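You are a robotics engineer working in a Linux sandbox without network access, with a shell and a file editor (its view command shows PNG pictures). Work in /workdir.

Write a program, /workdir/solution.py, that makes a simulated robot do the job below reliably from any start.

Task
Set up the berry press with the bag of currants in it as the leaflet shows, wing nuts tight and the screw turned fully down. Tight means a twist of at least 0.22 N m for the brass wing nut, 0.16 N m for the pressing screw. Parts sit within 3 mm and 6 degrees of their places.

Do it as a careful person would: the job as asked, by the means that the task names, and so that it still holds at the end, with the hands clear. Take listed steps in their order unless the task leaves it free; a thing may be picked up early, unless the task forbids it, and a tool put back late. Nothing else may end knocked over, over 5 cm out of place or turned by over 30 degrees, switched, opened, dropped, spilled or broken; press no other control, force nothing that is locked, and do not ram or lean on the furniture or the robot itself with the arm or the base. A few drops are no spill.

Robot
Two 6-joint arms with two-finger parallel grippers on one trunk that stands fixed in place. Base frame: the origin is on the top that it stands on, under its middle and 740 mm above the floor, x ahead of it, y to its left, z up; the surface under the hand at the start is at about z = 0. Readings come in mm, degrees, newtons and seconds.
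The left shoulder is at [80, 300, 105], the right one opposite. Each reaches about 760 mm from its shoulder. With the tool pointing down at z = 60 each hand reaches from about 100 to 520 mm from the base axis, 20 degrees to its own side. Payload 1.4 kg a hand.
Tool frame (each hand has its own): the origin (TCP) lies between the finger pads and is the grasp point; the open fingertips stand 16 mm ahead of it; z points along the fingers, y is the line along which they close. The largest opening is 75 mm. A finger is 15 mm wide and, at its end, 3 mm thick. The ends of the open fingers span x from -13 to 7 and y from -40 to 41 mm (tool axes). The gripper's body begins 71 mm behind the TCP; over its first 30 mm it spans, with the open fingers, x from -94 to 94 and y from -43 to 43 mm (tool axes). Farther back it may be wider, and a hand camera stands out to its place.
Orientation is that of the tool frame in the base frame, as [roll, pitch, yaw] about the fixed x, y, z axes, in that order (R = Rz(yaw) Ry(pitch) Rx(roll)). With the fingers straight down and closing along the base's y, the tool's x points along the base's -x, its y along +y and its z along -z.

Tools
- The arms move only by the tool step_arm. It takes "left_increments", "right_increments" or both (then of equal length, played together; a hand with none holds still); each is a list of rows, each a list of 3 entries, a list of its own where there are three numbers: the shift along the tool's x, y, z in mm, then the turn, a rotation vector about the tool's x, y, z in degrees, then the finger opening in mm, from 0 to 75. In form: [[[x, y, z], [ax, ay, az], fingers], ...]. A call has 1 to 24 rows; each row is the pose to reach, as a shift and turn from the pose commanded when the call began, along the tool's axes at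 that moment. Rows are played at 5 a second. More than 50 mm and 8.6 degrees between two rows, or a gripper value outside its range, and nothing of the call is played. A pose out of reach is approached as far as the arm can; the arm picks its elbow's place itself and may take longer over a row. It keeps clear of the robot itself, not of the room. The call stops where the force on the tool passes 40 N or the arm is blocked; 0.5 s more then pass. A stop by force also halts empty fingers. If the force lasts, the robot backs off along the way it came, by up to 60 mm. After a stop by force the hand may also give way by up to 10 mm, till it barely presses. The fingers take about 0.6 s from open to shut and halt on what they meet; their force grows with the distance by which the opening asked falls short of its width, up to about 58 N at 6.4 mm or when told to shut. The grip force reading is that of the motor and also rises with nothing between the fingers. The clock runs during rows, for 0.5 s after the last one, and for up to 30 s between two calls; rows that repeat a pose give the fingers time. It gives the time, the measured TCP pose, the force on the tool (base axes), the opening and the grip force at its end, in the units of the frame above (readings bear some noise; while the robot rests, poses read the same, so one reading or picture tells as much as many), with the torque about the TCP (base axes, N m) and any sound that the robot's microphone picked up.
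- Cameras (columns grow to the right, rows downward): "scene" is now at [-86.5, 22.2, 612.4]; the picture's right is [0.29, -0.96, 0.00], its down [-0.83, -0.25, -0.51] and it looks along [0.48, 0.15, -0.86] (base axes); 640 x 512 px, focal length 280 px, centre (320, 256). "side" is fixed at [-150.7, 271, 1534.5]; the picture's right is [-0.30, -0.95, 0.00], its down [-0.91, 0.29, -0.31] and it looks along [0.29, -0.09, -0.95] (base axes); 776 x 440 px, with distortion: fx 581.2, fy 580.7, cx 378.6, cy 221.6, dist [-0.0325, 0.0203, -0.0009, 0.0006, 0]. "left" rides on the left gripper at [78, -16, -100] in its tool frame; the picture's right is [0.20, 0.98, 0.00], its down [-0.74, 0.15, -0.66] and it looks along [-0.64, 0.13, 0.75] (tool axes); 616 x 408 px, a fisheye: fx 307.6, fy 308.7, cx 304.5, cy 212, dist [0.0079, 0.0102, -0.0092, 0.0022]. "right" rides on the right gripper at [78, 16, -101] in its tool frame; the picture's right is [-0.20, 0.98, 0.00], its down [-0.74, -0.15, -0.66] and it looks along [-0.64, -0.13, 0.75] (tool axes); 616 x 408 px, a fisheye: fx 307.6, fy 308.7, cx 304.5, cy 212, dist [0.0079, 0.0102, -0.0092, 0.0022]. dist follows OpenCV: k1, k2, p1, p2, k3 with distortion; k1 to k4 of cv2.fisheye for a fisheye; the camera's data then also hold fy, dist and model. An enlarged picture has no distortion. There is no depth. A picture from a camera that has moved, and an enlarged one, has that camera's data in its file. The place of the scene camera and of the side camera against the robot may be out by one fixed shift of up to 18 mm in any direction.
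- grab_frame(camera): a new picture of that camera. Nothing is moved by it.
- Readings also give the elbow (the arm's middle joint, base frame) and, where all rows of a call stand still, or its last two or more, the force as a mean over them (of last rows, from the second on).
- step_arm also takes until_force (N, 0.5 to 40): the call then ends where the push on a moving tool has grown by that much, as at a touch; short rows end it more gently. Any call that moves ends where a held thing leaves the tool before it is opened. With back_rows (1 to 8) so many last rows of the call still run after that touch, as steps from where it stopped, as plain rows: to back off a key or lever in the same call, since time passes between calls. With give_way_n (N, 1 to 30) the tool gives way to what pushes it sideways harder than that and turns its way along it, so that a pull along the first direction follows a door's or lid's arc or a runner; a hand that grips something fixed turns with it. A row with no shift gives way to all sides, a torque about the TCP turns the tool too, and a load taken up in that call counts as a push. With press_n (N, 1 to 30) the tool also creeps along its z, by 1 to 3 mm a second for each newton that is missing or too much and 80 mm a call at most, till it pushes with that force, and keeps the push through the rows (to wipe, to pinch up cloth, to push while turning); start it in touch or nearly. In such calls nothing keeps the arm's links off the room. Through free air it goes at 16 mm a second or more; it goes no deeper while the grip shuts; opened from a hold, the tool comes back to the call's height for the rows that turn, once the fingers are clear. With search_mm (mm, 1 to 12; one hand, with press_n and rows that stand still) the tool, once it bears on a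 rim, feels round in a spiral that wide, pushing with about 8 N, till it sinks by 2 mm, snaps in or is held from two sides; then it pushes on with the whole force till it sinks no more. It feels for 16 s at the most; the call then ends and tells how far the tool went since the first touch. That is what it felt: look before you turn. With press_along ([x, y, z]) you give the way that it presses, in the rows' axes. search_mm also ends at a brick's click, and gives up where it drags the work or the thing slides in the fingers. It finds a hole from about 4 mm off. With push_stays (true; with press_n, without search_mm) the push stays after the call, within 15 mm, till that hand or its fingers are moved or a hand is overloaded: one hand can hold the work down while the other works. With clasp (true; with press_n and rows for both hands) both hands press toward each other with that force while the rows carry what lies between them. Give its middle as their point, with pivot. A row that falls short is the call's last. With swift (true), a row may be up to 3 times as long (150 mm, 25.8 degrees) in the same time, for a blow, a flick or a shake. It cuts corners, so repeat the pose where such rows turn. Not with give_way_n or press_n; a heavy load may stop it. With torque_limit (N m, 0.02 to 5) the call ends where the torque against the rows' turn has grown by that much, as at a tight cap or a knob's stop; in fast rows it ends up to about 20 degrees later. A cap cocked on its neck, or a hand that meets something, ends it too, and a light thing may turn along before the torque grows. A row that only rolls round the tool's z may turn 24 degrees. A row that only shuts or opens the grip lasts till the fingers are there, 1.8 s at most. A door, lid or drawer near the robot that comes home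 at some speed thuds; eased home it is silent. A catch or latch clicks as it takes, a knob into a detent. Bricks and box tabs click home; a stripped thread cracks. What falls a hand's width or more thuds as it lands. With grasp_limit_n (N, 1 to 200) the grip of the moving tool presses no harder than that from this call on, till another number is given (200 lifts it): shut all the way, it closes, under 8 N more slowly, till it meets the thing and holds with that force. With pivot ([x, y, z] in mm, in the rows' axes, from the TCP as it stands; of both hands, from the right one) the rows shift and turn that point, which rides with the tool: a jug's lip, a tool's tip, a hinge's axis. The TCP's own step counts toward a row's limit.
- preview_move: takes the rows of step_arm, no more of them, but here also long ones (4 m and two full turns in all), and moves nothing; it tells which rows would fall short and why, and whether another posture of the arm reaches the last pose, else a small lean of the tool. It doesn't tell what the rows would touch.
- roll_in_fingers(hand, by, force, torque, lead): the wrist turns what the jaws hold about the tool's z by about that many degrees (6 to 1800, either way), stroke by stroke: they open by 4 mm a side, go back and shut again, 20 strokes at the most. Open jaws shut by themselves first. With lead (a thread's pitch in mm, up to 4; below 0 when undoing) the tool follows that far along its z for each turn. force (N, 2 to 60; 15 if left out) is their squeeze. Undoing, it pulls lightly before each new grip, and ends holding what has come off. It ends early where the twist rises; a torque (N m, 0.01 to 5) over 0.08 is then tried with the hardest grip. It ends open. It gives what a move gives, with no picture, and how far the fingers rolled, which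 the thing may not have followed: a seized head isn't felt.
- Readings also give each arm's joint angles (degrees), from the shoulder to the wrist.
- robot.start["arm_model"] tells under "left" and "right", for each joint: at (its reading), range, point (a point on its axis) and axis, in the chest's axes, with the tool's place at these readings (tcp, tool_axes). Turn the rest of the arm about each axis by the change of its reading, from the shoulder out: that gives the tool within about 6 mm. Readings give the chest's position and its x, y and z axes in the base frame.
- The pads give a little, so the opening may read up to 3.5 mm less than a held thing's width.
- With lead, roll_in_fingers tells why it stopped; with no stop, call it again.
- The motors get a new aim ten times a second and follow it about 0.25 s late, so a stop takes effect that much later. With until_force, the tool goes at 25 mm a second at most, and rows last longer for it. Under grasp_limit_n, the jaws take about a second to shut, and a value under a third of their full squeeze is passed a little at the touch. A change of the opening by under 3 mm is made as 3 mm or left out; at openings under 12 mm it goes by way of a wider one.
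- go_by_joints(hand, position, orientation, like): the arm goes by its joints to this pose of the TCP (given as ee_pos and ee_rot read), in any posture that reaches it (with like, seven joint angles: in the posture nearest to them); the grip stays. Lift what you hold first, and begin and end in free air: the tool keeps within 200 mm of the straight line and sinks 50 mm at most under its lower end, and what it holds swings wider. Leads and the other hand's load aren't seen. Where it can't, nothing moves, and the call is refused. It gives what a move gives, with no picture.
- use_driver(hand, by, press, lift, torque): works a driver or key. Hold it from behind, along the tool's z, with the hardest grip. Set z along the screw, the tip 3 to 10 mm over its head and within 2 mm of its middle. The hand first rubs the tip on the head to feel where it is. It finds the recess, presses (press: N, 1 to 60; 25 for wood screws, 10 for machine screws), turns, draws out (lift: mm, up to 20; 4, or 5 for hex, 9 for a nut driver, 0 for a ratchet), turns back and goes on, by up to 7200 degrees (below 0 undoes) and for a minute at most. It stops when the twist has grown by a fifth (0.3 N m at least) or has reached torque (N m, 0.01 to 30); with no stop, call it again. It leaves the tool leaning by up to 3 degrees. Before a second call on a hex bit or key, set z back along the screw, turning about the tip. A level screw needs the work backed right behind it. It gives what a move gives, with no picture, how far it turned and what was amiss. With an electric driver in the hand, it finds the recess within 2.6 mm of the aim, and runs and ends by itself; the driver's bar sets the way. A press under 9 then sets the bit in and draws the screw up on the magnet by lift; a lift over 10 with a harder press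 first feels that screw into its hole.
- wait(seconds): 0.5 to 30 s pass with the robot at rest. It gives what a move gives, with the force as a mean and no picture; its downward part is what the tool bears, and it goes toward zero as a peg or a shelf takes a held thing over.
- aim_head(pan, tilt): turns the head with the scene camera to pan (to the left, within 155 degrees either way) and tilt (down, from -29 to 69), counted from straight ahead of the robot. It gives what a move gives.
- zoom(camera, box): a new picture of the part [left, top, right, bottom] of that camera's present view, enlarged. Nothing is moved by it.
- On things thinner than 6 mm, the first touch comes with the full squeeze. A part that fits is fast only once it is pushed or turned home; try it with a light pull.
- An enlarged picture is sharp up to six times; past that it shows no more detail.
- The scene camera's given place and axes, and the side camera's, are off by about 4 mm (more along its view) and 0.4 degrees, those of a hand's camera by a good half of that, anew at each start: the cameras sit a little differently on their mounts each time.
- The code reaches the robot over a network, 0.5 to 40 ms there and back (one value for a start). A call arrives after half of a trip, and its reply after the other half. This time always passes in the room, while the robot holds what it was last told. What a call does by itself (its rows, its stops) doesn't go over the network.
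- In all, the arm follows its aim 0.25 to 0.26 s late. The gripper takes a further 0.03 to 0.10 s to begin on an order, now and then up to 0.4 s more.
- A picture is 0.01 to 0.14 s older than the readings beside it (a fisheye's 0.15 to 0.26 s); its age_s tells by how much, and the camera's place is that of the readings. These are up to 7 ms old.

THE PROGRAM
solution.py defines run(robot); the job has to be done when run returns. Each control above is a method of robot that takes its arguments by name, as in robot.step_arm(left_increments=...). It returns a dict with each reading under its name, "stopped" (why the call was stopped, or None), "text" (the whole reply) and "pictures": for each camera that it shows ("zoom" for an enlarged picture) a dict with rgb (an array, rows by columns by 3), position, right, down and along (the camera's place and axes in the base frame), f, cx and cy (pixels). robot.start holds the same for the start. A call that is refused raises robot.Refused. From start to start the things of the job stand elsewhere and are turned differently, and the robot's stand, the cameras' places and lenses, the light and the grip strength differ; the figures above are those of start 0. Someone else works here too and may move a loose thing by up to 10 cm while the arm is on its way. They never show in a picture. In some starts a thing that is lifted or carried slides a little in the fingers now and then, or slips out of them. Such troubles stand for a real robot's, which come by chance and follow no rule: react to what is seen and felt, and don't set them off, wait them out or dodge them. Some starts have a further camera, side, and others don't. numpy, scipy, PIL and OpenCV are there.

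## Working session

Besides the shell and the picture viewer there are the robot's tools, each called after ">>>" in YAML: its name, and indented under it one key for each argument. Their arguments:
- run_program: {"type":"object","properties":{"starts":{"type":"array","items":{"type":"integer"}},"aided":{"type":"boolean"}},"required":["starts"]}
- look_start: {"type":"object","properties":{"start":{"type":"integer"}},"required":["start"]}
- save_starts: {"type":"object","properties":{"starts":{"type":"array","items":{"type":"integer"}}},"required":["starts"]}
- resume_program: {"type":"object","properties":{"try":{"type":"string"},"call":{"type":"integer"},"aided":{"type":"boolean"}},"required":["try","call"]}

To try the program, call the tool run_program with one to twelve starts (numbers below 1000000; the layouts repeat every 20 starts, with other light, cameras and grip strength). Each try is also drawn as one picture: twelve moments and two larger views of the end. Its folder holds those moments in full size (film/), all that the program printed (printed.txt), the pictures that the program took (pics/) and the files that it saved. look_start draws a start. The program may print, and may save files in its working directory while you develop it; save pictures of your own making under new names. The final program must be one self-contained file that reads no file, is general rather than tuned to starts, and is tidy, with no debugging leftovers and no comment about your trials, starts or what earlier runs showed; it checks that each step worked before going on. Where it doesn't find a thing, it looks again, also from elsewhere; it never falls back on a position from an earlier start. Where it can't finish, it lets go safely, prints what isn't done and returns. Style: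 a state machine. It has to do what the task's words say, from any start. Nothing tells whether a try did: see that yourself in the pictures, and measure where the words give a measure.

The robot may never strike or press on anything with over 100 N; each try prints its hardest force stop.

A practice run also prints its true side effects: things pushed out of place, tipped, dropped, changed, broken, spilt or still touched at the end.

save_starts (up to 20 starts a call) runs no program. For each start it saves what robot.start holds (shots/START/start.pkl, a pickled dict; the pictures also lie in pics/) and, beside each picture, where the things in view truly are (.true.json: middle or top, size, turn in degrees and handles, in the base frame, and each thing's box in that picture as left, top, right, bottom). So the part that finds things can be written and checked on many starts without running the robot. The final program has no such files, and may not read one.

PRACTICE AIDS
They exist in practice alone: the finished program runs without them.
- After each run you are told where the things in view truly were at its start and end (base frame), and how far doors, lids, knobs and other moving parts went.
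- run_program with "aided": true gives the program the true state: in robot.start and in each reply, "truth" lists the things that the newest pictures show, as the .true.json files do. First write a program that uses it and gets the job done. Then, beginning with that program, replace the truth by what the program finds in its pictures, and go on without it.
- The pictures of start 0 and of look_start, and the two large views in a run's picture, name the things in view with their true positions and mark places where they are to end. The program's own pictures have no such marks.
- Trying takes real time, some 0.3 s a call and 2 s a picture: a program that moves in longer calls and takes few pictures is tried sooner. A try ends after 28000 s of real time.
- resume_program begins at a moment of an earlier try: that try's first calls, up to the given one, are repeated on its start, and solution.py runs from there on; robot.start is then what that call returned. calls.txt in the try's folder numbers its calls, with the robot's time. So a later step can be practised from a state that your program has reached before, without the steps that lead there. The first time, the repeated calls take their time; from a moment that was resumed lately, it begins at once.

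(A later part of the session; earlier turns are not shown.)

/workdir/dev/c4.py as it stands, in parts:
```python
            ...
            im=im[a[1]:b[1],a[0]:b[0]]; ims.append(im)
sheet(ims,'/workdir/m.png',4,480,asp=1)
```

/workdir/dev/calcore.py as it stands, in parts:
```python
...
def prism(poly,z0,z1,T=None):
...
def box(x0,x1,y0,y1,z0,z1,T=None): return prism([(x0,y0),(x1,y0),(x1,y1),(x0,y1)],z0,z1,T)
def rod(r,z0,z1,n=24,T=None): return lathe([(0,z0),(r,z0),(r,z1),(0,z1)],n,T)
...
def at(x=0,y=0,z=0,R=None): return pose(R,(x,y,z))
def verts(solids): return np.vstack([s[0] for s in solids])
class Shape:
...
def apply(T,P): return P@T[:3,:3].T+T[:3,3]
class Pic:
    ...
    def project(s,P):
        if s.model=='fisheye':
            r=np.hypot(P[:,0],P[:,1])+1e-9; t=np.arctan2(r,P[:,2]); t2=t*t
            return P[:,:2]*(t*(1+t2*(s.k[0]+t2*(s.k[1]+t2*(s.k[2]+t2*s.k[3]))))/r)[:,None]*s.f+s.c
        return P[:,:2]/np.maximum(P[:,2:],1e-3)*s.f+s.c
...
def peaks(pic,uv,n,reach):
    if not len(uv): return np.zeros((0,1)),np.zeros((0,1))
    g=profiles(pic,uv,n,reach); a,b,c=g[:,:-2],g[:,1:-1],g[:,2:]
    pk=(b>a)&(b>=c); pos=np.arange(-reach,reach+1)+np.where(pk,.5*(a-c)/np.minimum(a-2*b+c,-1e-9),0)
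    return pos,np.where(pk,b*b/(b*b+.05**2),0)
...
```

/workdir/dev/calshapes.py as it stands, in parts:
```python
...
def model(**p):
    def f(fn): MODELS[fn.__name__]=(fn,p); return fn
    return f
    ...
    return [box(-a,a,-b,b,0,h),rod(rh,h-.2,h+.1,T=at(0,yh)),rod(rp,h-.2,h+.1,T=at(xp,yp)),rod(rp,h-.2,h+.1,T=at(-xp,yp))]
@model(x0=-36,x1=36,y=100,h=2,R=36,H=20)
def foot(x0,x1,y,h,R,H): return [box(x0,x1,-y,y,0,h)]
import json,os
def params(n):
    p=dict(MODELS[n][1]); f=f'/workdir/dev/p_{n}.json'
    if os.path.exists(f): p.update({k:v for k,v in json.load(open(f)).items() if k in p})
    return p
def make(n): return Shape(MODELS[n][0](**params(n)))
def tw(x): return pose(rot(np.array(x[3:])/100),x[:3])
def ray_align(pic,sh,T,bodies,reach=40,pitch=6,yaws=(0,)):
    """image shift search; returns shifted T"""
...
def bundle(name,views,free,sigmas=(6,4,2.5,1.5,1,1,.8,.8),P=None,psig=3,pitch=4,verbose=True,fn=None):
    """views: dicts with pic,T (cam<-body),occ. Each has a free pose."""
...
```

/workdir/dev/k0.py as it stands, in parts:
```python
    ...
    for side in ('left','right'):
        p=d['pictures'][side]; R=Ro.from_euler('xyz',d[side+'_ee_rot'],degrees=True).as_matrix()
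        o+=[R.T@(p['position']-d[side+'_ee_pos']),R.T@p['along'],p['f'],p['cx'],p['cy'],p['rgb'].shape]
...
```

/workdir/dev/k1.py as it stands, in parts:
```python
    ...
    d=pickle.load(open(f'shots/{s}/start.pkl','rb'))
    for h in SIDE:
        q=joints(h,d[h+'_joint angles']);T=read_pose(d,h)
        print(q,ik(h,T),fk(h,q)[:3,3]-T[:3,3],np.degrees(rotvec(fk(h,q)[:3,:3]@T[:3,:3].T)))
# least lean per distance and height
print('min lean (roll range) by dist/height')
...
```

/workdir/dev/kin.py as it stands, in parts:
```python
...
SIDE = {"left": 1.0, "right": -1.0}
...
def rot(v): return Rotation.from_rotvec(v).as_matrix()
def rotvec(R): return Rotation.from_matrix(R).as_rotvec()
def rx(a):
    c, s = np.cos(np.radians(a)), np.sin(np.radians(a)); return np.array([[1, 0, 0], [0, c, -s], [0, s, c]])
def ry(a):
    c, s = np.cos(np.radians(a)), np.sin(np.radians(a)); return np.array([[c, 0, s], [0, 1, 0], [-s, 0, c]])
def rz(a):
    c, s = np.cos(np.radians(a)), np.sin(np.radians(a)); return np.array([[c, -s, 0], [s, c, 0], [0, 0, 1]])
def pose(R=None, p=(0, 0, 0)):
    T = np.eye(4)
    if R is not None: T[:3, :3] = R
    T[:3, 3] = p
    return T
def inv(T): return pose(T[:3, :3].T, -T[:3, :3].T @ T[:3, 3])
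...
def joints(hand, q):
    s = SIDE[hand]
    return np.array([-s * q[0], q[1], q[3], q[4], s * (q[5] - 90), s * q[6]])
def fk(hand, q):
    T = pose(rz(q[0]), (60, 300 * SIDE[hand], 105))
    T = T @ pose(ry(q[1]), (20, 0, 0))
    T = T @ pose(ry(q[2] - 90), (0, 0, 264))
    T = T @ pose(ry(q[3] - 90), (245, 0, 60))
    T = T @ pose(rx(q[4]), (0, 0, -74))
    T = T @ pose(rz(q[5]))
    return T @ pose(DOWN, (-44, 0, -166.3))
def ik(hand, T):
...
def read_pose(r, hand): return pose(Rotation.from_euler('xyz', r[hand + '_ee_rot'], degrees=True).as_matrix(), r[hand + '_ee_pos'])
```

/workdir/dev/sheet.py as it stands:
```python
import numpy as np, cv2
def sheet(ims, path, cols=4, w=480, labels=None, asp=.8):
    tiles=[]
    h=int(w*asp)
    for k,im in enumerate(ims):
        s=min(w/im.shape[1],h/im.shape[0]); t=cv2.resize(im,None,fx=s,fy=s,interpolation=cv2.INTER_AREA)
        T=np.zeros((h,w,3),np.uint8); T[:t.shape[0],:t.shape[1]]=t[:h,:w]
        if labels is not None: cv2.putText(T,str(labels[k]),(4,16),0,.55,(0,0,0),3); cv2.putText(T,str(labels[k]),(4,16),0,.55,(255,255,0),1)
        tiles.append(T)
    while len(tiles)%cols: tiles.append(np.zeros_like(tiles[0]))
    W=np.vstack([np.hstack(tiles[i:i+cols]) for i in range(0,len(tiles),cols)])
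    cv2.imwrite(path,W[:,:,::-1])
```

```bash
cd /workdir/dev; cat >> calshapes.py <<'EOF'
@model(xa=9,xt=-4,zt=15,yt=2.5,xb=-55,zb=-68,yb=28,zk=-50,yk=25,xk=-40)
def finger(xa,xt,zt,yt,xb,zb,yb,zk,yk,xk):
    P=np.array([(xa,0,zt),(xt,0,zt),(xa,yt,zt),(xt,yt,zt),(xa,0,zb),(xb,0,zb),(xa,yb,zb),(xb,yb,zb),(xa,yk,zk),(xk,yk,zk)])
    return [hull(P)]
def hull(P):
    h=ConvexHull(P); F=h.simplices.copy(); n=np.cross(P[F[:,1]]-P[F[:,0]],P[F[:,2]]-P[F[:,0]]); fl=(n*h.equations[:,:3]).sum(1)<0; F[fl]=F[fl,::-1]
    return P,F
def gripper(gap,pad=3):
    P=verts(finger(**params('finger')))+np.array([(1,-1,1),(-1,-1,1),(1,1,1),(-1,1,1),(1,-1,0),(-1,-1,0),(1,1,0),(-1,1,0),(1,1,0),(-1,1,0)])*pad
    return Shape([hull((P+[0,gap/2,0])*[1,s,1]) for s in (1,-1)]+[box(-90,16,-65,65,-100,-64)])
EOF
cat > c6.py <<'EOF'
from calshapes import *
sh=make('base'); out={}
for st in (0,3,5,12):
    L=pickle.load(open(f'/workdir/runs/005_start{st}/log.pkl','rb')); c=L[-1][1]
    pic=Pic(L[1][2]); sc,T=ray_align(pic,sh,inv(pic.pose)@at(c[0],c[1]),[],40,yaws=range(-12,13,2)); v=dict(pic=pic,T=T); bundle('base',[v],[],sigmas=(5,3,2,1,.8),verbose=False)
    W=pic.pose@v['T']; print(st,v['q'],W[:3,3],np.degrees(rotvec(W[:3,:3]))); yaw=np.degrees(rotvec(W[:3,:3]))[2]; W=at(W[0,3]-3,W[1,3]-14,0,rz(yaw))
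    rows=[]
    for t,cam,p,r in L:
        if t not in('cal','lash','grip'): continue
        pic=Pic(p); M=inv(pic.pose)@read_pose(r,cam); occ=[(gripper(r[cam+'_finger_gap']),M)]
        sc,T=ray_align(pic,sh,inv(pic.pose)@W,occ,30,yaws=(-3,0,3),pitch=4); v=dict(pic=pic,T=T,occ=occ); bundle('base',[v],[],sigmas=(4,3,2,1.2,.8,.7),verbose=False,pitch=2)
        rows.append(dict(tag=t,hand=cam,T=v['T'],q=v['q'],M=M,read=read_pose(r,cam),cam=pic.pose,ja=joints(cam,r[cam+'_joint angles']),F=r[cam+'_ft_force'],Mo=r[cam+'_moment']))
    print(np.array([r['q'] for r in rows]).round(1).tolist().count(.6), np.sort([r['q'] for r in rows])[:12])
    out[st]=(W,rows)
pickle.dump(out,open('calposes.pkl','wb'))
EOF
time python3 c6.py
cat > c7.py <<'EOF'
from calshapes import *
D=pickle.load(open('calposes.pkl','rb'))
W,rows=D[0]
for h in ('left',):
    R=[r for r in rows if r['hand']==h and r['tag']=='lash']
    for r in R:
        Tt=W@inv(r['T'])@r['M']; q=ik(h,r['read']); print(q-ik(h,R[0]['read']),'|',ik(h,Tt)-q,'|',Tt[:3,3]-r['read'][:3,3],round(r['q'],2))
EOF
python3 c7.py
```

```text
0 0.8225149 [355.85 168.69  -2.13] [ 0.31 -0.05  0.31]
0 [0.6  0.6  0.6  0.6  0.61 0.61 0.62 0.62 0.62 0.62 0.62 0.62]
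3 0.7841419 [360.01  39.24  -1.99] [-0.01  0.06 -0.23]
0 [0.23 0.26 0.27 0.28 0.34 0.41 0.43 0.45 0.49 0.53 0.53 0.53]
5 0.80628294 [340.92 -51.32  -4.07] [ 0.17 -0.1  -0.39]
0 [0.18 0.27 0.27 0.27 0.28 0.28 0.28 0.29 0.29 0.29 0.29 0.29]
12 0.7981285 [355.07  29.46  -5.76] [-0.17  0.18 -0.52]
0 [0.17 0.19 0.2  0.2  0.2  0.2  0.22 0.25 0.36 0.37 0.41 0.46]
[0. 0. 0. 0. 0. 0.] | [ 1.24  1.54  0.16  1.17 -0.17  0.02] | [ 2.18  4.54 -2.69] 0.63
[ 0.57  0.1  -0.    0.11 -0.04 -0.13] | [ 1.38  1.44  0.2   1.29 -0.19 -0.1 ] | [ 1.76  4.73 -2.53] 0.63
[ 1.08  0.12  0.03  0.09 -0.04 -0.17] | [ 1.17  1.58  0.06  1.16 -0.13  0.17] | [ 2.34  4.54 -2.37] 0.62
[ 0.56 -0.04  0.17 -0.25 -0.24  0.04] | [ 1.52  1.7  -0.02  1.2  -0.15 -0.07] | [ 2.92  5.9  -2.4 ] 0.63
[ 0.15  0.06  0.24 -0.12 -0.23 -0.06] | [ 1.63  1.59  0.14  1.2  -0.17 -0.04] | [ 2.65  5.95 -2.69] 0.63
[-0.27  0.02  0.37 -0.08 -0.31 -0.01] | [ 1.68  1.73 -0.07  1.48 -0.08 -0.17] | [ 2.72  6.2  -2.31] 0.63
[-0.05  0.14  0.14  0.31 -0.01 -0.42] | [ 1.21  1.54  0.03  1.12 -0.11  0.31] | [ 2.57  4.64 -2.16] 0.63
[-0.18  0.21  0.07  0.22  0.85 -0.42] | [ 1.36  1.56  0.1   1.13 -0.17  0.16] | [ 2.48  4.99 -2.42] 0.62
[-0.35  0.04  0.06 -0.08  2.   -0.2 ] | [ 1.5   1.62  0.03  1.25 -0.18  0.03] | [ 2.43  5.36 -2.28] 0.63
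[-0.37  0.06  0.05 -0.04  1.77 -0.12] | [ 1.66  1.71  0.    1.37 -0.17 -0.17] | [ 2.5   5.93 -2.41] 0.62
[-0.33 -0.07  0.08 -0.04  0.91  0.08] | [ 1.59  1.91 -0.22  1.58 -0.11 -0.39] | [ 2.77  6.05 -2.11] 0.62
[-0.39 -0.3   0.31 -0.42 -0.22  0.35] | [ 1.51  1.65  0.11  1.14 -0.17  0.06] | [ 2.92  5.71 -2.71] 0.64
[-0.45 -0.06  0.21 -0.39 -0.29  1.22] | [ 1.45  1.69 -0.21  1.47  0.01  0.07] | [ 2.78  5.67 -1.9 ] 0.63
[-0.4  -0.12  0.08 -0.1  -0.26  1.84] | [ 1.51  1.64  0.08  1.24 -0.11  0.02] | [ 2.78  5.72 -2.72] 0.62
[-0.42 -0.07 -0.07 -0.19 -0.22  2.8 ] | [ 1.5   1.49  0.11  1.3  -0.16 -0.06] | [ 2.28  5.36 -2.47] 0.64
[-0.31 -0.42  0.52 -0.51 -0.43  2.44] | [ 1.61  1.61  0.1   1.38 -0.16 -0.24] | [ 2.38  5.77 -2.66] 0.63
[-0.32 -0.25  0.31 -0.36 -0.39  1.61] | [ 1.42  1.52  0.06  1.18 -0.16  0.2 ] | [ 2.67  5.31 -2.23] 0.62
[-0.3  -0.13  0.23 -0.41 -0.41  0.53] | [ 1.52  1.57  0.11  1.17 -0.15  0.11] | [ 2.74  5.65 -2.56] 0.63
[-0.36 -0.45  0.42  0.12 -0.48  0.54] | [ 1.45  1.47  0.09  1.16 -0.11  0.2 ] | [ 2.6   5.32 -2.29] 0.62
[-0.41 -0.46  0.43  1.14 -0.42  0.49] | [ 1.6   1.62  0.09  1.29 -0.13 -0.12] | [ 2.71  5.8  -2.52] 0.65
[-0.31 -0.29  0.39  2.33 -0.45  0.34] | [ 1.46  1.68  0.07  1.28 -0.16 -0.18] | [ 2.77  5.38 -2.33] 0.66
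[-0.37 -0.16  0.19  1.92 -0.42  0.28] | [ 1.46  1.68 -0.05  1.33 -0.03  0.11] | [ 2.93  5.57 -2.15] 0.65
[-0.32 -0.05  0.16  1.18 -0.42  0.3 ] | [ 1.32  1.63  0.05  1.28 -0.11  0.02] | [ 2.53  4.93 -2.36] 0.64
[-0.43 -0.22  0.29 -0.29 -0.46  0.28] | [ 1.51  1.56 -0.11  1.49 -0.1   0.02] | [ 2.38  5.45 -1.7 ] 0.64
real	1m11.389s
user	2m19.075s
sys	0m0.431s
```

```bash
cd /workdir/dev; cat > c8.py <<'EOF'
from calshapes import *
from scipy.optimize import least_squares
D=pickle.load(open('calposes.pkl','rb'))
def frames(hand,q):
    T=pose(rz(q[0]),(60,300*SIDE[hand],105)); F=[T]
    for R,p in ((ry(q[1]),(20,0,0)),(ry(q[2]-90),(0,0,264)),(ry(q[3]-90),(245,0,60)),(rx(q[4]),(0,0,-74)),(rz(q[5]),(0,0,0))):
        T=T@pose(R,p); F.append(T)
    return F
AX=[2,1,1,1,0,2]
MASS=[(1,1.3,(0,0,132)),(2,1.0,(122,0,55)),(3,.46,(20,0,-60)),(4,.35,(0,0,-10)),(5,.7,(0,0,-70))]
def torque(hand,q):
    F=frames(hand,q); t=np.zeros(6)
    for k,m,c in MASS:
        p=apply(F[k],np.array([c],float))[0]
        for j in range(k+1): t[j]+=F[j][:3,AX[j]]@np.cross(p-F[j][:3,3],[0,0,-9.81*m/1000])
    return t
def tw2(x): return pose(rot(np.radians(x[3:])),x[:3])
def run(mode,verbose=True):
  res={}
  for st,(W0,rows) in D.items():
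    R=[r for r in rows if r['q']>.55 and r['tag']!='grip']
    prev={}
    for r in rows:
        r['qr']=ik(r['hand'],r['read']); r['tau']=torque(r['hand'],r['qr']); d=r['qr']-prev.get(r['hand'],r['qr']); prev[r['hand']]=r['qr']; r['dir']=np.clip(d/.5,-1,1)
    R=[r for r in R if r['tag']=='cal']
    n=36
    def model(x,r):
        p=x[3+n*(r['hand']=='right'):][:n]
        q=r['qr']+p[:6]+p[6:12]*r['tau']+p[12:18]*np.tanh(r['tau']/.05)+p[18:24]*r['dir']
        B=at(60,300*SIDE[r['hand']]); T=B@tw2(p[30:36])@inv(B)@fk(r['hand'],q)
        return inv(T@inv(r['M'])@tw2(p[24:30]))@W0@at(x[0],x[1],0,rz(x[2]))
    sig=np.r_[[2]*6,[1 if 'k' in mode else 1e-4]*6,[.5 if 'b' in mode else 1e-4]*6,[.5 if 'd' in mode else 1e-4]*6,[3]*3,[.3]*3,[2 if 'g' in mode else 1e-4]*3,[.5 if 'g' in mode else 1e-4]*3]
    sig=np.r_[30,30,1,sig,sig]
    def err(x,r):
        E=inv(model(x,r))@r['T']; return np.r_[apply(E,np.array([[0,0,60.]]))[0]-[0,0,60],np.degrees(rotvec(E[:3,:3]))]
    f=lambda z:np.r_[np.concatenate([err(z*sig,r)/[.7,.7,.7,.15,.15,.15] for r in R]),z]
    z=least_squares(f,np.zeros(len(sig)),loss='soft_l1',max_nfev=8).x; x=z*sig
    E=np.array([err(x,r) for r in R]); print(mode,st,len(R),'rms',np.sqrt((E**2).mean(0)),'W',W0[:2,3]+x[:2],x[2])
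    if verbose:
        for k in range(2):
            p=x[3+n*k:][:n]; print('   o',p[:6],'k',p[7:11],'b',p[13:17],'d',p[18:24],'m',p[24:30],*(('g',p[30:]) if 'g' in mode else ()))
    res[st]=(x,[model(x,r) for r in rows])
  return res
if __name__=='__main__':
    if sys.argv[1]=='refit':
        res=run('k',False); sh=make('base')
        for st,(W0,rows) in D.items():
            L=[l for l in pickle.load(open(f'/workdir/runs/005_start{st}/log.pkl','rb')) if l[0] in('cal','lash','grip')]
            for r,T,l in zip(rows,res[st][1],L):
                if r['q']>.55: continue
                pic=Pic(l[2]); occ=[(gripper(l[3][l[1]+'_finger_gap']),r['M'])]
                sc,T=ray_align(pic,sh,T,occ,12,pitch=4); v=dict(pic=pic,T=T,occ=occ); bundle('base',[v],[],sigmas=(3,2,1.2,.8,.7),verbose=False,pitch=2)
                if v['q']>r['q']: r.update(q=v['q'],T=v['T'])
        pickle.dump(D,open('calposes.pkl','wb'))
    else:
        for m in sys.argv[1:]: run(m,'v' in m)
EOF
export OMP_NUM_THREADS=1 OPENBLAS_NUM_THREADS=1; python3 c8.py refit >/dev/null; (python3 c8.py o k kb > o1.txt &  python3 c8.py kbdv kbdg > o2.txt; wait); cat o1.txt o2.txt
```

```text
o 0 44 rms [1.29 0.96 1.11 0.3  0.29 0.2 ] W [349.84 154.49] 0.5896330478832725
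o 3 43 rms [2.23 3.19 2.4  0.3  0.87 0.37] W [347.95  45.56] 0.15924643044867764
o 5 44 rms [1.05 2.7  2.16 0.39 0.42 0.4 ] W [346.85 -63.42] -2.256615057048357
o 12 44 rms [2.14 1.71 2.88 0.45 0.29 0.3 ] W [353.69  52.14] 0.2541429425571726
k 0 44 rms [1.21 0.89 0.86 0.24 0.21 0.2 ] W [349.03 156.08] 0.7831582072902681
k 3 43 rms [1.   1.28 1.32 0.27 0.78 0.39] W [348.58  45.43] -0.6719630058392841
k 5 44 rms [1.64 2.09 1.55 0.41 0.41 0.38] W [345.69 -63.66] -1.8118761303725517
k 12 44 rms [2.22 1.89 3.08 0.51 0.33 0.32] W [353.    50.92] 0.18504739450683358
kb 0 44 rms [1.16 0.91 0.84 0.24 0.21 0.19] W [348.94 156.21] 0.7981768960516279
kb 3 43 rms [0.96 1.23 1.29 0.27 0.78 0.4 ] W [348.28  45.1 ] -0.6683414514633446
kb 5 44 rms [1.6  2.17 1.49 0.38 0.43 0.38] W [346.03 -63.38] -1.7933793149078958
kb 12 44 rms [1.22 1.52 2.22 0.3  0.27 0.23] W [353.15  50.35] 0.4251824804531589
kbdv 0 44 rms [1.14 1.07 0.78 0.22 0.21 0.18] W [349.82 154.36] 0.6119754496358389
   o [ 1.13 -0.44  1.29  0.92  0.25  1.36] k [ 0.11 -0.15  0.26 -0.9 ] b [ 0.19  0.08  0.05 -0.06] d [-0.01 -0.05 -0.   -0.03 -0.05 -0.03] m [ 0.79  1.64  0.43 -0.11  0.03 -0.04]
   o [ 0.68  0.4   0.33 -1.07 -1.09 -0.51] k [ 0.02 -0.09  0.63 -0.19] b [ 0.03  0.02 -0.07  0.1 ] d [-0.11 -0.04  0.01  0.02 -0.09 -0.11] m [-2.69  2.14  6.07 -0.1   0.05  0.15]
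kbdv 3 43 rms [1.07 1.05 1.25 0.26 0.77 0.36] W [348.43  45.78] -0.6551193356250906
   o [-0.37 -0.55  0.15 -0.54 -1.43 -3.81] k [-0.01  0.09  0.02 -0.01] b [ 0.22  0.01 -0.03  0.04] d [-0.04  0.07 -0.04 -0.01 -0.02 -0.1 ] m [0.23 1.3  0.43 0.02 0.01 0.11]
   o [-1.37  0.12  0.21  2.21 -0.84 -0.1 ] k [ 0.02  0.1   0.47 -0.18] b [0.01 0.01 0.18 0.03] d [-0.12 -0.01  0.03  0.04 -0.03 -0.07] m [-0.35 -0.6  -0.35  0.01  0.01  0.02]
kbdv 5 44 rms [2.08 2.   1.49 0.36 0.44 0.39] W [345.84 -62.57] -1.7323732496036994
   o [-1.52 -1.47 -0.1  -3.23 -2.89  1.66] k [ 0.07  0.3  -0.01  0.34] b [-0.09 -0.01 -0.08  0.23] d [ 0.03  0.05 -0.06  0.02 -0.01 -0.15] m [-2.07  1.03 -0.42  0.01 -0.05 -0.04]
   o [-2.02 -0.67  0.35  2.28 -1.8  -1.16] k [ 0.06  0.21  0.33 -0.24] b [ 0.14  0.02  0.14 -0.06] d [-0.21 -0.02  0.01  0.17 -0.05 -0.02] m [-0.49 -0.93  0.32 -0.01 -0.08 -0.02]
kbdv 12 44 rms [1.05 1.37 1.59 0.3  0.28 0.22] W [353.14  51.08] 0.42351379654517324
   o [ 0.05 -0.75  0.1  -0.84  0.55  0.42] k [ 0.08  0.08  0.21 -0.06] b [ 0.19  0.01 -0.05  0.06] d [-0.02 -0.05 -0.07 -0.01  0.04 -0.02] m [-0.24  0.89  0.88 -0.02  0.02  0.01]
   o [-1.54  0.13 -0.3   1.19  2.85  1.24] k [0.08 0.03 0.37 0.1 ] b [ 0.08 -0.02  0.14  0.12] d [-0.08 -0.12  0.03  0.03 -0.03 -0.03] m [ 0.22  0.73 -1.58 -0.03 -0.04 -0.08]
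kbdg 0 44 rms [1.04 0.97 0.69 0.19 0.18 0.14] W [347.96 153.79] 0.532355696082993
kbdg 3 43 rms [1.2  0.98 1.23 0.23 0.76 0.33] W [346.69  45.85] -0.47514068503556506
kbdg 5 44 rms [2.09 1.92 1.51 0.35 0.44 0.38] W [345.97 -62.31] -1.5693375428606406
kbdg 12 44 rms [1.06 1.43 1.72 0.28 0.26 0.22] W [352.57  50.61] 0.360695468860172
```

```bash
cd /workdir/dev; export OMP_NUM_THREADS=1 OPENBLAS_NUM_THREADS=1; sed -i "s/loss='soft_l1',max_nfev=8/loss='cauchy',f_scale=2,max_nfev=25/; s/np.sqrt((E\*\*2).mean(0))/1.48*np.median(abs(E),0)/" c8.py; sed -i "s/^    if verbose:/    if 'p' in mode:\n        for r,e in zip(R,E): print(r['hand'][0],r['qr'].round(),e,round(r['q'],2))\n        return\n    if verbose:/" c8.py;  (python3 c8.py kbdp > o1.txt &  python3 c8.py kbdv  > o2.txt; wait); head -46 o1.txt; grep rms o2.txt
```

```text
kbdp 0 44 rms [0.73 0.65 0.64 0.14 0.2  0.11] W [348.88 155.68] 0.7322567595157348
l [ -26.  -74.  133.   59.   13. -106.] [ 1.18 -0.37 -0.72  0.07 -0.06 -0.12] 0.72
l [  7. -21.  97.  80. -12. -92.] [ 0.55 -0.94 -2.89  0.11  0.06 -0.13] 0.68
l [ -39.  -61.  132.   60.   18. -107.] [-0.45 -0.82  0.64 -0.15  0.04  0.07] 0.64
l [-26. -58. 127.  57.  25. -89.] [ 0.99 -0.48 -0.91 -0.06  0.03  0.14] 0.77
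l [-53. -35. 121.  66.  33. -96.] [-0.55 -0.05  1.17 -0.14  0.28  0.07] 0.63
l [ -45.  -32.  122.   71.   43. -106.] [-0.73  3.66 -0.28  0.56  0.28  0.1 ] 0.6
l [-56. -46. 127.  65.  47. -98.] [-0.69  1.05  0.93  0.25  0.31  0.06] 0.6
l [-74. -16. 104.  79.  50. -88.] [ 0.55 -0.88  0.38 -0.26  0.49  0.06] 0.64
l [-77. -31. 119.  67.  58. -93.] [-0.18 -0.37  0.4  -0.32  0.26  0.02] 0.67
l [-48. -27. 118.  68.  41. -73.] [0.29 1.53 0.36 0.25 0.08 0.1 ] 0.64
l [-71. -53. 117.  79.  46. -70.] [ 1.31  0.2   0.39 -0.02  0.16  0.35] 0.7
l [ 30. -26. 123.  78. -62.  41.] [ 0.6  -0.24  0.9  -0.04 -0.15 -0.07] 0.63
l [ 33. -23. 125.  79. -61.  50.] [0.   0.42 0.07 0.03 0.1  0.06] 0.64
l [-75. -63. 125.  88.  54. -26.] [ 5.55 -0.89 -1.46 -0.73 -0.06  0.43] 0.6
l [ 27. -45. 127.  64. -57.  81.] [-0.55  0.65  0.47  0.34 -0.13 -0.29] 0.68
l [ 13. -35. 116.  72. -36.  63.] [-0.44 -0.79  0.71  0.05 -0.19 -0.24] 0.61
l [ 15. -20. 115.  56. -54.  98.] [-0.46  0.53  0.24 -0.1   0.09 -0.35] 0.67
l [ 52. -28. 119.  88. -48.  93.] [-0.9   0.88 -0.81  0.56  0.22 -0.03] 0.64
l [-12. -27. 116.  68.  -3.  41.] [-0.47 -0.08 -0.18 -0.07  0.12 -0.05] 0.69
l [ 26. -33. 126.  75. -31.   9.] [-0.29 -0.74 -0.79  0.19  0.04 -0.05] 0.67
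l [ -6. -38. 123.  65. -12.  44.] [ 0.01  0.49  0.27 -0.17  0.15  0.07] 0.69
l [-24. -47. 125.  70.   7.  34.] [ 0.85  0.   -0.48  0.06  0.06  0.03] 0.65
r [  65.  -23.  115.   32.   -9. -102.] [ 0.95  0.28  0.09  0.08  0.   -0.29] 0.67
r [  60.  -14.  115.   28.    2. -110.] [ 0.49 -0.25 -0.76 -0.04 -0.02  0.03] 0.61
r [  66.    8.   81.   49.   -1. -106.] [ 0.48  0.45  0.77 -0.02  0.14 -0.47] 0.65
r [ 70.   7.  71.  79. -21. -46.] [-0.43  0.67  0.09 -0.13  0.26 -0.03] 0.64
r [  27.    1.   93.   42.   45. -101.] [ 0.86 -0.29 -0.17 -0.04  0.03  0.07] 0.64
r [ 48.  31.  46.  70.  24. -79.] [ 2.03 -0.96 -1.15 -0.08  0.44  0.24] 0.68
r [ 41.  31.  63.  50.  42. -91.] [-0.19  0.54 -0.33  0.05  0.06  0.16] 0.72
r [ 47. -22. 109.  47.  17. -66.] [-0.58  0.23  0.02 -0.02 -0.07  0.04] 0.63
r [ 33.  -3. 116.  14.  50. -97.] [-0.86 -0.43  0.32 -0.1  -0.18  0.02] 0.63
r [ 49. -19. 111.  41.  11. -54.] [ 0.28 -0.07 -0.21 -0.1   0.17 -0.08] 0.64
r [ 42.  19.  80.  48.  45. -85.] [-0.03  0.75 -0.01 -0.05  0.52  0.2 ] 0.66
r [ 30.  21.  81.  43.  49. -81.] [-0.32 -0.38 -0.68 -0.19 -0.18 -0.03] 0.69
r [ 31. -17. 121.  29.  48. -72.] [-0.43  0.5  -0.33  0.23 -0.01  0.07] 0.63
r [ 34.  17.  82.  45.  43. -65.] [-0.29  0.19  0.46 -0.11  0.06 -0.06] 0.66
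r [ 75.  -0.  87.  56. -22.   2.] [ 2.46  0.24  0.3   0.06 -0.27  0.07] 0.65
r [ 86.  30.  63.  79. -62.  57.] [-1.01  0.27  0.61 -0.02  0.17 -0.13] 0.69
r [ 93.  -9.  98.  60. -55.  55.] [-0.34  0.27 -0.38  0.38 -0.03 -0.16] 0.67
r [ 90.   8.  85.  53. -62.  66.] [ 0.2  -0.55  1.61 -0.11  0.13 -0.44] 0.65
r [ 67.  -1. 100.  41. -32.  57.] [-0.84 -0.12 -0.33  0.09  0.07  0.06] 0.64
r [ 76.   8.  80.  72. -35.  64.] [ 0.01  0.01  0.08 -0.08  0.23 -0.03] 0.6
r [ 84.  28.  68.  57. -46.  90.] [ 0.49  0.05  0.68  0.22  0.24 -0.12] 0.72
r [ 51.   4.  95.  33.   5. 107.] [ 0.08 -1.06  0.67  0.01 -0.38  0.09] 0.64
kbdv 0 44 rms [0.73 0.65 0.64 0.14 0.2  0.11] W [348.88 155.68] 0.7322567595157348
kbdv 3 43 rms [0.6  0.65 0.75 0.22 0.18 0.18] W [348.9   46.02] -0.7802978076102819
kbdv 5 44 rms [0.66 0.63 1.1  0.24 0.19 0.15] W [345.66 -62.73] -1.9771499751389536
kbdv 12 44 rms [0.69 0.83 0.85 0.2  0.21 0.15] W [354.    49.69] 0.3451370044760492
```

```bash
cd /workdir/dev; export OMP_NUM_THREADS=1 OPENBLAS_NUM_THREADS=1; python3 - <<'EOF'
s=open('c8.py').read()
s=s.replace("[3]*3,[.3]*3,[2 if 'g' in mode else 1e-4]*3,[.5 if 'g' in mode else 1e-4]*3]","[3]*3,[2 if 'm' in mode else .3]*3,[5 if 'g' in mode else 1e-4]*3,[1 if 'g' in mode else 1e-4]*3]")
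s=s.replace("sig=np.r_[30,30,1,sig,sig]","sig=np.r_[30,30,.3,sig,sig]")
s=s.replace("z=least_squares(f,np.zeros(len(sig)),loss='cauchy',f_scale=2,max_nfev=25).x; x=z*sig","z=least_squares(f,np.zeros(len(sig)),loss='soft_l1',f_scale=2,max_nfev=6).x; s=least_squares(f,z,loss='cauchy',f_scale=2,max_nfev=10); x=s.x*sig; print('cost',round(s.cost,1),end=' ')")
s=s.replace("    res[st]=","""        for h in SIDE:
            e=np.array([(W0@at(x[0],x[1],0,rz(x[2]))@inv(r['T'])@r['M'])[:3,3]-r['read'][:3,3] for r in R if r['hand']==h]); print('     tcp err',e.mean(0),e.std(0),end='')
        print()
    res[st]=""")
open('c8.py','w').write(s)
EOF
(python3 c8.py kdgv > o1.txt &  python3 c8.py kd kdm kdgm  > o2.txt; wait); cat o1.txt o2.txt
```

```text
cost 103.5 kdgv 0 44 rms [0.51 0.41 0.48 0.1  0.13 0.11] W [348.02 152.98] 0.11331073039413746
   o [ 0.37  0.23 -0.5   1.97  0.26  1.61] k [0.19 0.04 0.33 0.69] b [ 0. -0.  0.  0.] d [-0.03 -0.06 -0.03 -0.03 -0.05 -0.04] m [ 1.58  1.35  0.3  -0.02 -0.06 -0.14] g [ 3.84  0.86 -4.89 -0.12 -1.03  0.09]
   o [ 0.25  0.88 -1.36 -0.24 -1.02 -0.77] k [0.02 0.06 0.49 0.7 ] b [ 0. -0. -0.  0.] d [-0.11 -0.03  0.   -0.02 -0.08 -0.1 ] m [-2.7   1.24  6.87 -0.02  0.09  0.19] g [-3.64 -0.81 -3.06  0.13 -0.5   0.06]
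     tcp err [-4.44  4.81 -3.47] [1.54 1.76 1.67]     tcp err [-0.75  4.06 -5.81] [3.04 3.54 4.24]
cost 153.7 kdgv 3 43 rms [0.58 0.53 0.9  0.19 0.14 0.14] W [343.96  48.85] -0.12912994775851458
   o [ 0.14 -0.26 -0.06 -0.35 -1.66 -3.23] k [0.11 0.1  0.21 0.81] b [ 0. -0. -0.  0.] d [-0.08 -0.01 -0.02  0.01 -0.02 -0.05] m [ 0.17  1.76 -0.33  0.04  0.01  0.09] g [-3.14  0.35 -1.36  0.04 -0.71  0.03]
   o [-0.46  0.72 -0.35  3.27 -0.52 -0.58] k [-0.    0.05  0.51  0.56] b [0. 0. 0. 0.] d [-0.14  0.02  0.02  0.03 -0.05 -0.1 ] m [-1.   -0.97  0.52 -0.03  0.09  0.12] g [ 3.52 -0.98 -3.38  0.06 -0.86 -0.11]
     tcp err [-9.53 -1.92 -2.37] [1.51 2.64 2.61]     tcp err [-2.41 -9.51 -8.44] [6.01 3.48 5.26]
cost 244.2 kdgv 5 44 rms [0.92 0.76 0.89 0.24 0.2  0.3 ] W [347.6  -55.98] -0.19844856356469484
   o [-0.21 -0.91 -0.2  -2.54 -2.78  2.09] k [0.09 0.06 0.18 0.43] b [-0. -0. -0.  0.] d [-0.01 -0.    0.    0.06 -0.05 -0.1 ] m [-1.81  0.92 -0.34 -0.01 -0.06 -0.06] g [-5.65  1.55 -3.87  0.25 -0.48 -0.05]
   o [-0.41 -0.26  0.39  2.   -1.86 -0.92] k [ 0.06  0.26  0.28 -0.28] b [ 0.  0.  0. -0.] d [-0.12 -0.01  0.    0.2  -0.05 -0.02] m [-0.45 -0.23  0.68 -0.03 -0.12 -0.06] g [ 5.38 -1.81  1.15  0.39  0.06 -0.1 ]
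     tcp err [-10.69  -6.38   1.03] [4.52 2.92 7.4 ]     tcp err [  5.27 -15.34  -8.07] [4.11 3.65 4.8 ]
cost 153.4 kdgv 12 44 rms [0.53 0.68 0.69 0.17 0.19 0.14] W [347.77  49.37] 0.04145820590662755
   o [-0.5  -0.27 -0.1  -0.51  0.42  0.91] k [0.19 0.04 0.36 0.92] b [0. 0. 0. 0.] d [-0.07 -0.11 -0.08 -0.03 -0.01 -0.02] m [-0.4   1.04  1.41  0.13 -0.04 -0.05] g [ 0.48  1.38 -2.45 -0.16 -0.84 -0.12]
   o [-1.37  0.86 -1.19  1.44  3.52  0.43] k [0.05 0.17 0.42 0.89] b [0. 0. 0. 0.] d [-0.05 -0.02 -0.02  0.05 -0.03 -0.02] m [ 0.84  1.13 -4.06 -0.12 -0.17 -0.2 ] g [-0.36 -2.17 -2.42 -0.23 -1.13 -0.31]
     tcp err [-4.07  0.22 -0.83] [1.61 1.26 2.24]     tcp err [-7.59 -4.68 -4.45] [2.67 1.89 6.24]
cost 144.3 kd 0 44 rms [0.74 0.63 0.67 0.14 0.22 0.11] W [349.14 155.18] 0.6647145745918565
cost 190.7 kd 3 43 rms [0.69 0.62 0.76 0.2  0.18 0.16] W [348.8  47.3] -0.5970290933754961
cost 231.9 kd 5 44 rms [0.7  0.7  0.93 0.23 0.2  0.17] W [345.61 -63.18] -2.0302436067657723
cost 206.9 kd 12 44 rms [0.7  0.87 0.99 0.16 0.27 0.17] W [353.77  50.32] 0.4441173249696598
cost 143.5 kdm 0 44 rms [0.75 0.62 0.67 0.14 0.23 0.11] W [349.11 155.16] 0.6601790562280844
cost 190.1 kdm 3 43 rms [0.68 0.62 0.76 0.19 0.18 0.16] W [348.82  47.24] -0.6105345769665206
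cost 231.0 kdm 5 44 rms [0.68 0.57 1.11 0.24 0.21 0.16] W [345.23 -63.86] -2.1190272016611673
cost 206.9 kdm 12 44 rms [0.74 0.9  1.05 0.19 0.27 0.16] W [353.93  49.82] 0.36242104762990984
cost 102.5 kdgm 0 44 rms [0.51 0.41 0.46 0.1  0.13 0.11] W [347.96 152.99] 0.11239868606091875
cost 152.7 kdgm 3 43 rms [0.6  0.51 0.92 0.18 0.13 0.14] W [343.89  48.87] -0.12693747547380557
cost 260.5 kdgm 5 44 rms [0.92 0.9  0.64 0.22 0.24 0.23] W [347.99 -56.91] -0.16346890511766912
cost 155.7 kdgm 12 44 rms [0.52 0.67 0.79 0.17 0.18 0.14] W [347.66  49.76] 0.04052052971680467
```

```bash
cd /workdir/dev; export OMP_NUM_THREADS=1 OPENBLAS_NUM_THREADS=1; python3 - <<'EOF'
s=open('c8.py').read()
s=s.replace("n=36","n=54").replace("+p[18:24]*r['dir']","+p[18:24]*r['dir']+p[36:42]*np.sin(np.radians(r['qr']-Q0))+p[42:48]*(np.cos(np.radians(r['qr']-Q0))-1)")
s=s.replace("[1 if 'g' in mode else 1e-4]*3]","[1 if 'g' in mode else 1e-4]*3,[1 if 's' in mode else 1e-4]*12,[3 if 'l' in mode else 1e-4]*6]").replace("def run(","Q0=np.array([0,0,90,60,0,0])\ndef run(").replace("30,30,.3,","30,30,1,")
s=s.replace("@fk(r['hand'],q)\n","@fk(r['hand'],q)\n        if 'l' in mode:\n            F=frames(r['hand'],q); T[:3,3]+=F[0][:3,0]*p[48]+F[1][:3,2]*p[49]+F[2][:3,0]*p[50]+F[3][:3,2]*p[51]+F[0][:3,2]*p[52]+F[0][:3,1]*p[53]\n")
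s=s.replace("*(('g',p[30:]) if 'g' in mode else ()))","*(('g',p[30:36]) if 'g' in mode else ()),*(('s',p[36:48]) if 's' in mode else ()),*(('l',p[48:]) if 'l' in mode else ()))").replace("'b',p[13:17],'d',p[18:24],","").replace("p[24:30],*","p[24:27],*")
open('c8.py','w').write(s)
EOF
(python3 c8.py kdsv > o1.txt &  python3 c8.py kdl kdg  > o2.txt; wait); cat o1.txt o2.txt | grep -v tcp
```

```text
cost 127.2 kdsv 0 44 rms [0.55 0.7  0.56 0.15 0.19 0.12] W [348.85 155.78] 0.7697713479190645
   o [ 1.37 -0.48  1.04  0.22  0.26  1.26] k [ 0.23 -0.02  0.62 -0.81] m [ 1.11  2.58 -1.26] s [ 0.14  0.58  0.41  1.1   0.25  0.12  0.28 -0.37  0.06 -0.67 -0.1  -0.17]
   o [ 0.66 -0.17  0.97 -0.9  -1.09 -0.49] k [ 0.08 -0.19  0.58 -0.58] m [-2.21  1.07  7.42] s [-0.09 -0.32  0.06 -0.18 -0.32 -0.04 -0.46 -0.04  0.41  0.1   0.1  -0.  ]
cost 171.8 kdsv 3 43 rms [0.65 0.75 0.67 0.17 0.17 0.16] W [349.03  46.46] -0.6815804394420611
   o [-0.03 -0.03  0.07 -0.67 -1.43 -3.6 ] k [ 0.02  0.06  0.29 -0.42] m [-0.17  1.11  0.59] s [ 0.3   0.16  0.44  0.38 -0.   -0.12  0.06  1.9  -0.15 -0.29  0.12  0.05]
   o [-1.47  0.23 -1.02  2.16 -0.81 -0.08] k [ 0.03  0.3   0.75 -1.2 ] m [-0.54 -0.82  0.42] s [ 0.36  0.12 -0.24  0.65 -0.49  0.08  0.38  0.31 -0.81  0.19  0.12  0.04]
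cost 198.4 kdsv 5 44 rms [0.63 0.55 0.76 0.21 0.17 0.18] W [345.46 -63.88] -2.0804794294019953
   o [-1.71 -0.71 -1.21 -3.54 -2.58  1.74] k [0.02 0.41 0.51 0.05] m [-2.88  1.1  -0.84] s [ 0.01  0.34  0.03  0.82 -0.31 -0.07  0.13  0.78  0.19 -0.12  0.09  0.19]
   o [-2.52 -1.18  0.26  2.13 -1.47 -0.97] k [0.1  0.28 0.78 0.1 ] m [ 0.29  1.41 -0.01] s [ 0.11 -0.15  0.45  0.8   0.15 -0.05 -0.25  1.55  0.31 -0.58  0.7   0.14]
cost 189.8 kdsv 12 44 rms [0.5  0.78 1.21 0.17 0.23 0.14] W [353.1   51.78] 0.5856091943077569
   o [ 0.2  -0.6  -0.21 -1.24  0.68  0.8 ] k [ 0.08  0.19  0.45 -0.23] m [-0.77  0.94  0.69] s [ 0.09  0.03 -0.13  0.3   0.07 -0.03  0.35  0.57  0.29  0.02  0.04  0.29]
   o [-1.97  0.25 -0.76  1.06  3.06  1.22] k [ 0.11  0.13  0.34 -0.14] m [ 1.26  0.63 -3.01] s [ 0.62 -0.12  0.18 -0.1  -0.22 -0.06  0.23  0.08 -0.32  0.05  0.18 -0.21]
cost 134.4 kdl 0 44 rms [0.7  0.53 0.6  0.14 0.16 0.12] W [348.56 154.83] 0.6869453006082773
cost 179.1 kdl 3 43 rms [0.6  0.57 0.62 0.2  0.14 0.17] W [347.46  46.33] -0.7458765739628332
cost 221.6 kdl 5 44 rms [0.82 0.53 0.92 0.22 0.19 0.17] W [345.17 -62.61] -1.9353027481862675
cost 196.3 kdl 12 44 rms [0.52 0.71 0.86 0.16 0.26 0.2 ] W [353.05  50.54] 0.43610763962606497
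cost 103.3 kdg 0 44 rms [0.5  0.41 0.48 0.1  0.13 0.11] W [347.05 154.79] 0.47785298101575024
cost 152.7 kdg 3 43 rms [0.61 0.53 0.91 0.18 0.12 0.15] W [344.14  46.85] -0.5247576585258875
cost 230.9 kdg 5 44 rms [0.86 0.92 0.76 0.24 0.18 0.21] W [346.97 -59.9 ] -1.0606732037333786
cost 171.0 kdg 12 44 rms [0.63 0.69 1.   0.19 0.18 0.18] W [350.07  51.63] 0.2556150950411262
```

```bash
cd /workdir/dev; export OMP_NUM_THREADS=1 OPENBLAS_NUM_THREADS=1; cat > c9.py <<'EOF'
from calshapes import *
from sheet import sheet
from scipy.optimize import least_squares
views=[]
for st in (0,3,5,12):
    for t,c,p,r in pickle.load(open(f'/workdir/runs/005_start{st}/log.pkl','rb')):
        if t=='grip': views.append((('r',st,c),Pic(p),read_pose(r,c),r[c+'_finger_gap']))
for st in range(20):
    d=pickle.load(open(f'/workdir/shots/{st}/start.pkl','rb'))
    for c in SIDE: views.append((('r' if st in (0,3,5,12) else 's',st,c),Pic(d['pictures'][c]),read_pose(d,c),d[c+'_finger_gap']))
keys=sorted({v[0] for v in views})
# corners: tip front inner, tip front outer, tip back, pad corner, outer bend, pad back
P=np.array([[10,0,14],[10,2.5,14],[0,0,12],[10,0,-50],[9,21,-42],[-30,0,-45.]])
lines=[(0,3),(1,4),(2,5),(0,1),(0,2)]
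mount=np.zeros((len(keys),6))
def pts(P,m,v,s,a,b,w):
    Q=(P[a]*(1-w)+P[b]*w+[0,v[3]/2,0])*[1,s,1]
    return v[1].project(apply(tw(m)@inv(v[1].pose)@v[2],Q))
for sg in (8,6,4,3,2,1.5,1,1):
    rows=[]
    for v in views:
        k=keys.index(v[0]); camy=(inv(v[2])@v[1].pose)[1,3]
        for s in (1,-1):
            for a,b in lines:
                see=s*camy<v[3]/2-6
                if (a,b) in((2,5),(0,2)) and not(see and v[3]>40): continue
                if (a,b)==(0,3) and v[3]<10: continue
                w=(np.linspace(.08,.85,14) if b>2 else np.array([.35,.65]))[:,None]
                uv=pts(P,mount[k],v,s,a,b,w); t=pts(P,mount[k],v,s,a,b,w+.01)-uv; t/=np.linalg.norm(t,axis=1)[:,None]; n=np.c_[-t[:,1],t[:,0]]
                pos,st=peaks(v[1],uv,n,int(3*sg+1)); kk=st*np.exp(-.5*(pos/sg)**2); W=kk.sum(1)+1e-9; m=(kk*pos).sum(1)/W; W=W/(W+.15)
                J=np.zeros((len(w),18+6*len(keys)))
                for i in list(range(3*a,3*a+3))+list(range(3*b,3*b+3)):
                    e=np.zeros(18); e[i]=.01; J[:,i]=((pts(P+e.reshape(6,3),mount[k],v,s,a,b,w)-uv)*n).sum(1)/.01
                for i in range(6): J[:,18+6*k+i]=((pts(P,mount[k]+np.eye(6)[i]*.01,v,s,a,b,w)-uv)*n).sum(1)/.01
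                rows.append((J*np.sqrt(W)[:,None],m*np.sqrt(W)))
    J=np.vstack([r[0] for r in rows]); m=np.concatenate([r[1] for r in rows])
    pr=np.r_[np.ones(18)*.1,np.tile([1/2.3**2]*3+[1/.4**2]*3,len(keys))]; pr[[11,14,17]]=1e4; pr[[1,7]]=1e4
    x=np.linalg.solve(J.T@J+np.diag(pr),J.T@m-np.r_[np.zeros(18),mount.ravel()]*pr); P=P+x[:18].reshape(6,3); mount+=x[18:].reshape(-1,6)
print(P,np.std(m-J@x)); print(mount.std(0)); 
for k,m in zip(keys[:8],mount): print(k,m)
ims=[]
for v in (views[7],views[5],views[2]):
    im=cv2.resize((255*(v[1].rgb/255.)**.6).astype(np.uint8),None,fx=2,fy=2)
    for s in (1,-1):
        for a,b in lines:
            for u,w in ((pts(P,mount[keys.index(v[0])],v,s,a,b,np.linspace(0,1,25)[:,None])+.5)*2-.5).round().astype(int): cv2.circle(im,(int(u),int(w)),1,(0,255,255),-1)
    ims.append(im[240:,200:1130])
sheet(ims,'/workdir/m.png',3,640,asp=.62)
EOF
python3 c9.py
python3 - <<'EOF'
s=open('/workdir/dev/calshapes.py').read()
a=s.index('@model(x0=-36'); b=s.index('import json,os')
s=s[:a]+'''@model(x=36,y=100,c=5,hx=20,y1=50,y2=90,r=3.2)
def foot(x,y,c,hx,y1,y2,r):
    return [prism([(x,c-y),(x,y-c),(x-c,y),(c-x,y),(-x,y-c),(-x,c-y),(c-x,-y),(x-c,-y)],-.1,0)]+[rod(r,-.05,.05,16,at(a*hx,b*yy)) for a in (1,-1) for b in (1,-1) for yy in (y1,y2)]
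'''+s[b:]
open('/workdir/dev/calshapes.py','w').write(s)
EOF
cat > c10.py <<'EOF'
from calshapes import *
sh=make('base'); views=[]; ft=make('foot'); blk=Shape([rod(40,0,130),box(-45,45,-45,45,60,400)])
for st in (0,3,5,12):
    L=pickle.load(open(f'/workdir/runs/005_start{st}/log.pkl','rb')); c=L[-1][1]
    pic=Pic(L[1][2]); sc,T=ray_align(pic,sh,inv(pic.pose)@at(c[0],c[1]),[],40); v=dict(pic=pic,T=T); bundle('base',[v],[],sigmas=(5,3,2,1,.8),verbose=False)
    W=pic.pose@v['T']; C=at(W[0,3],W[1,3])@inv(v['T'])
    for l,s in zip([l for l in L if l[0]=='foot'],(1,-1)):
        pic=Pic(l[2]); T=inv(C)@at(60,300*s); sc,T=ray_align(pic,ft,T,[(blk,T)],60); views.append(dict(pic=pic,T=T,occ=[(blk,T)],cam=C,z=((0,0,0),0),up=C[2,:3],upsig=.1,st=(st,W[:2,3])))
P=bundle('foot',views,list(params('foot')),sigmas=(6,4,3,2,1,1)); 
for v in views: W=v['cam']@v['T']; print(v['st'],W[:3,3],np.degrees(rotvec(W[:3,:3])))
EOF
python3 c10.py
```

```text
[[ 10.27  -0.05  15.8 ]
 [  5.18   3.93   6.65]
 [ -7.04   0.05  15.32]
 [  7.02   1.78 -50.  ]
 [  7.07  18.28 -42.  ]
 [-60.25   3.04 -45.  ]] 0.6638865620469504
[1.17 1.76 4.45 0.14 0.43 0.36]
('r', 0, 'left') [-1.29 -0.89  1.03  0.09 -0.23  0.45]
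('r', 0, 'right') [-0.15 -3.26 -5.62 -0.24  1.73 -1.67]
('r', 3, 'left') [ 0.72 -0.41 -0.23 -0.19 -0.34  0.61]
('r', 3, 'right') [ 0.37 -0.53  2.99  0.25  0.05 -0.37]
('r', 5, 'left') [ 0.94 -0.06 -0.63 -0.02  1.19 -0.41]
('r', 5, 'right') [ 0.07  0.91 -1.31  0.15  0.76 -0.22]
('r', 12, 'left') [-0.53  1.22 -1.71 -0.05  0.51 -0.07]
('r', 12, 'right') [-0.02 -3.23  6.78  0.07 -0.54  0.37]
foot x=35.15 y=99.73 c=6.22 hx=19.97 y1=50.10 y2=90.07 r=2.82
  q [0.84 0.43 0.76 0.75 0.8  0.8  0.79 0.77]
(0, array([355.85, 168.69])) [ 65.85 318.47   0.26] [ 0.02 -0.01 -0.12]
(0, array([355.85, 168.69])) [  66.02 -291.43    0.24] [ 0.01 -0.01  0.32]
(3, array([360.01,  39.24])) [ 69.93 289.14   0.1 ] [ 0.03 -0.   -0.1 ]
(3, array([360.01,  39.24])) [  69.91 -310.6    -0.21] [-0.01 -0.    0.03]
(5, array([340.92, -51.32])) [ 50.58 298.42  -0.37] [-0.03  0.01  0.33]
(5, array([340.92, -51.32])) [  50.67 -301.11   -0.17] [ 0.   -0.   -0.14]
(12, array([355.07,  29.46])) [ 65.12 279.54   0.02] [-0.   -0.01 -0.16]
(12, array([355.07,  29.46])) [  64.79 -320.09    0.13] [-0.01 -0.02  0.09]
```

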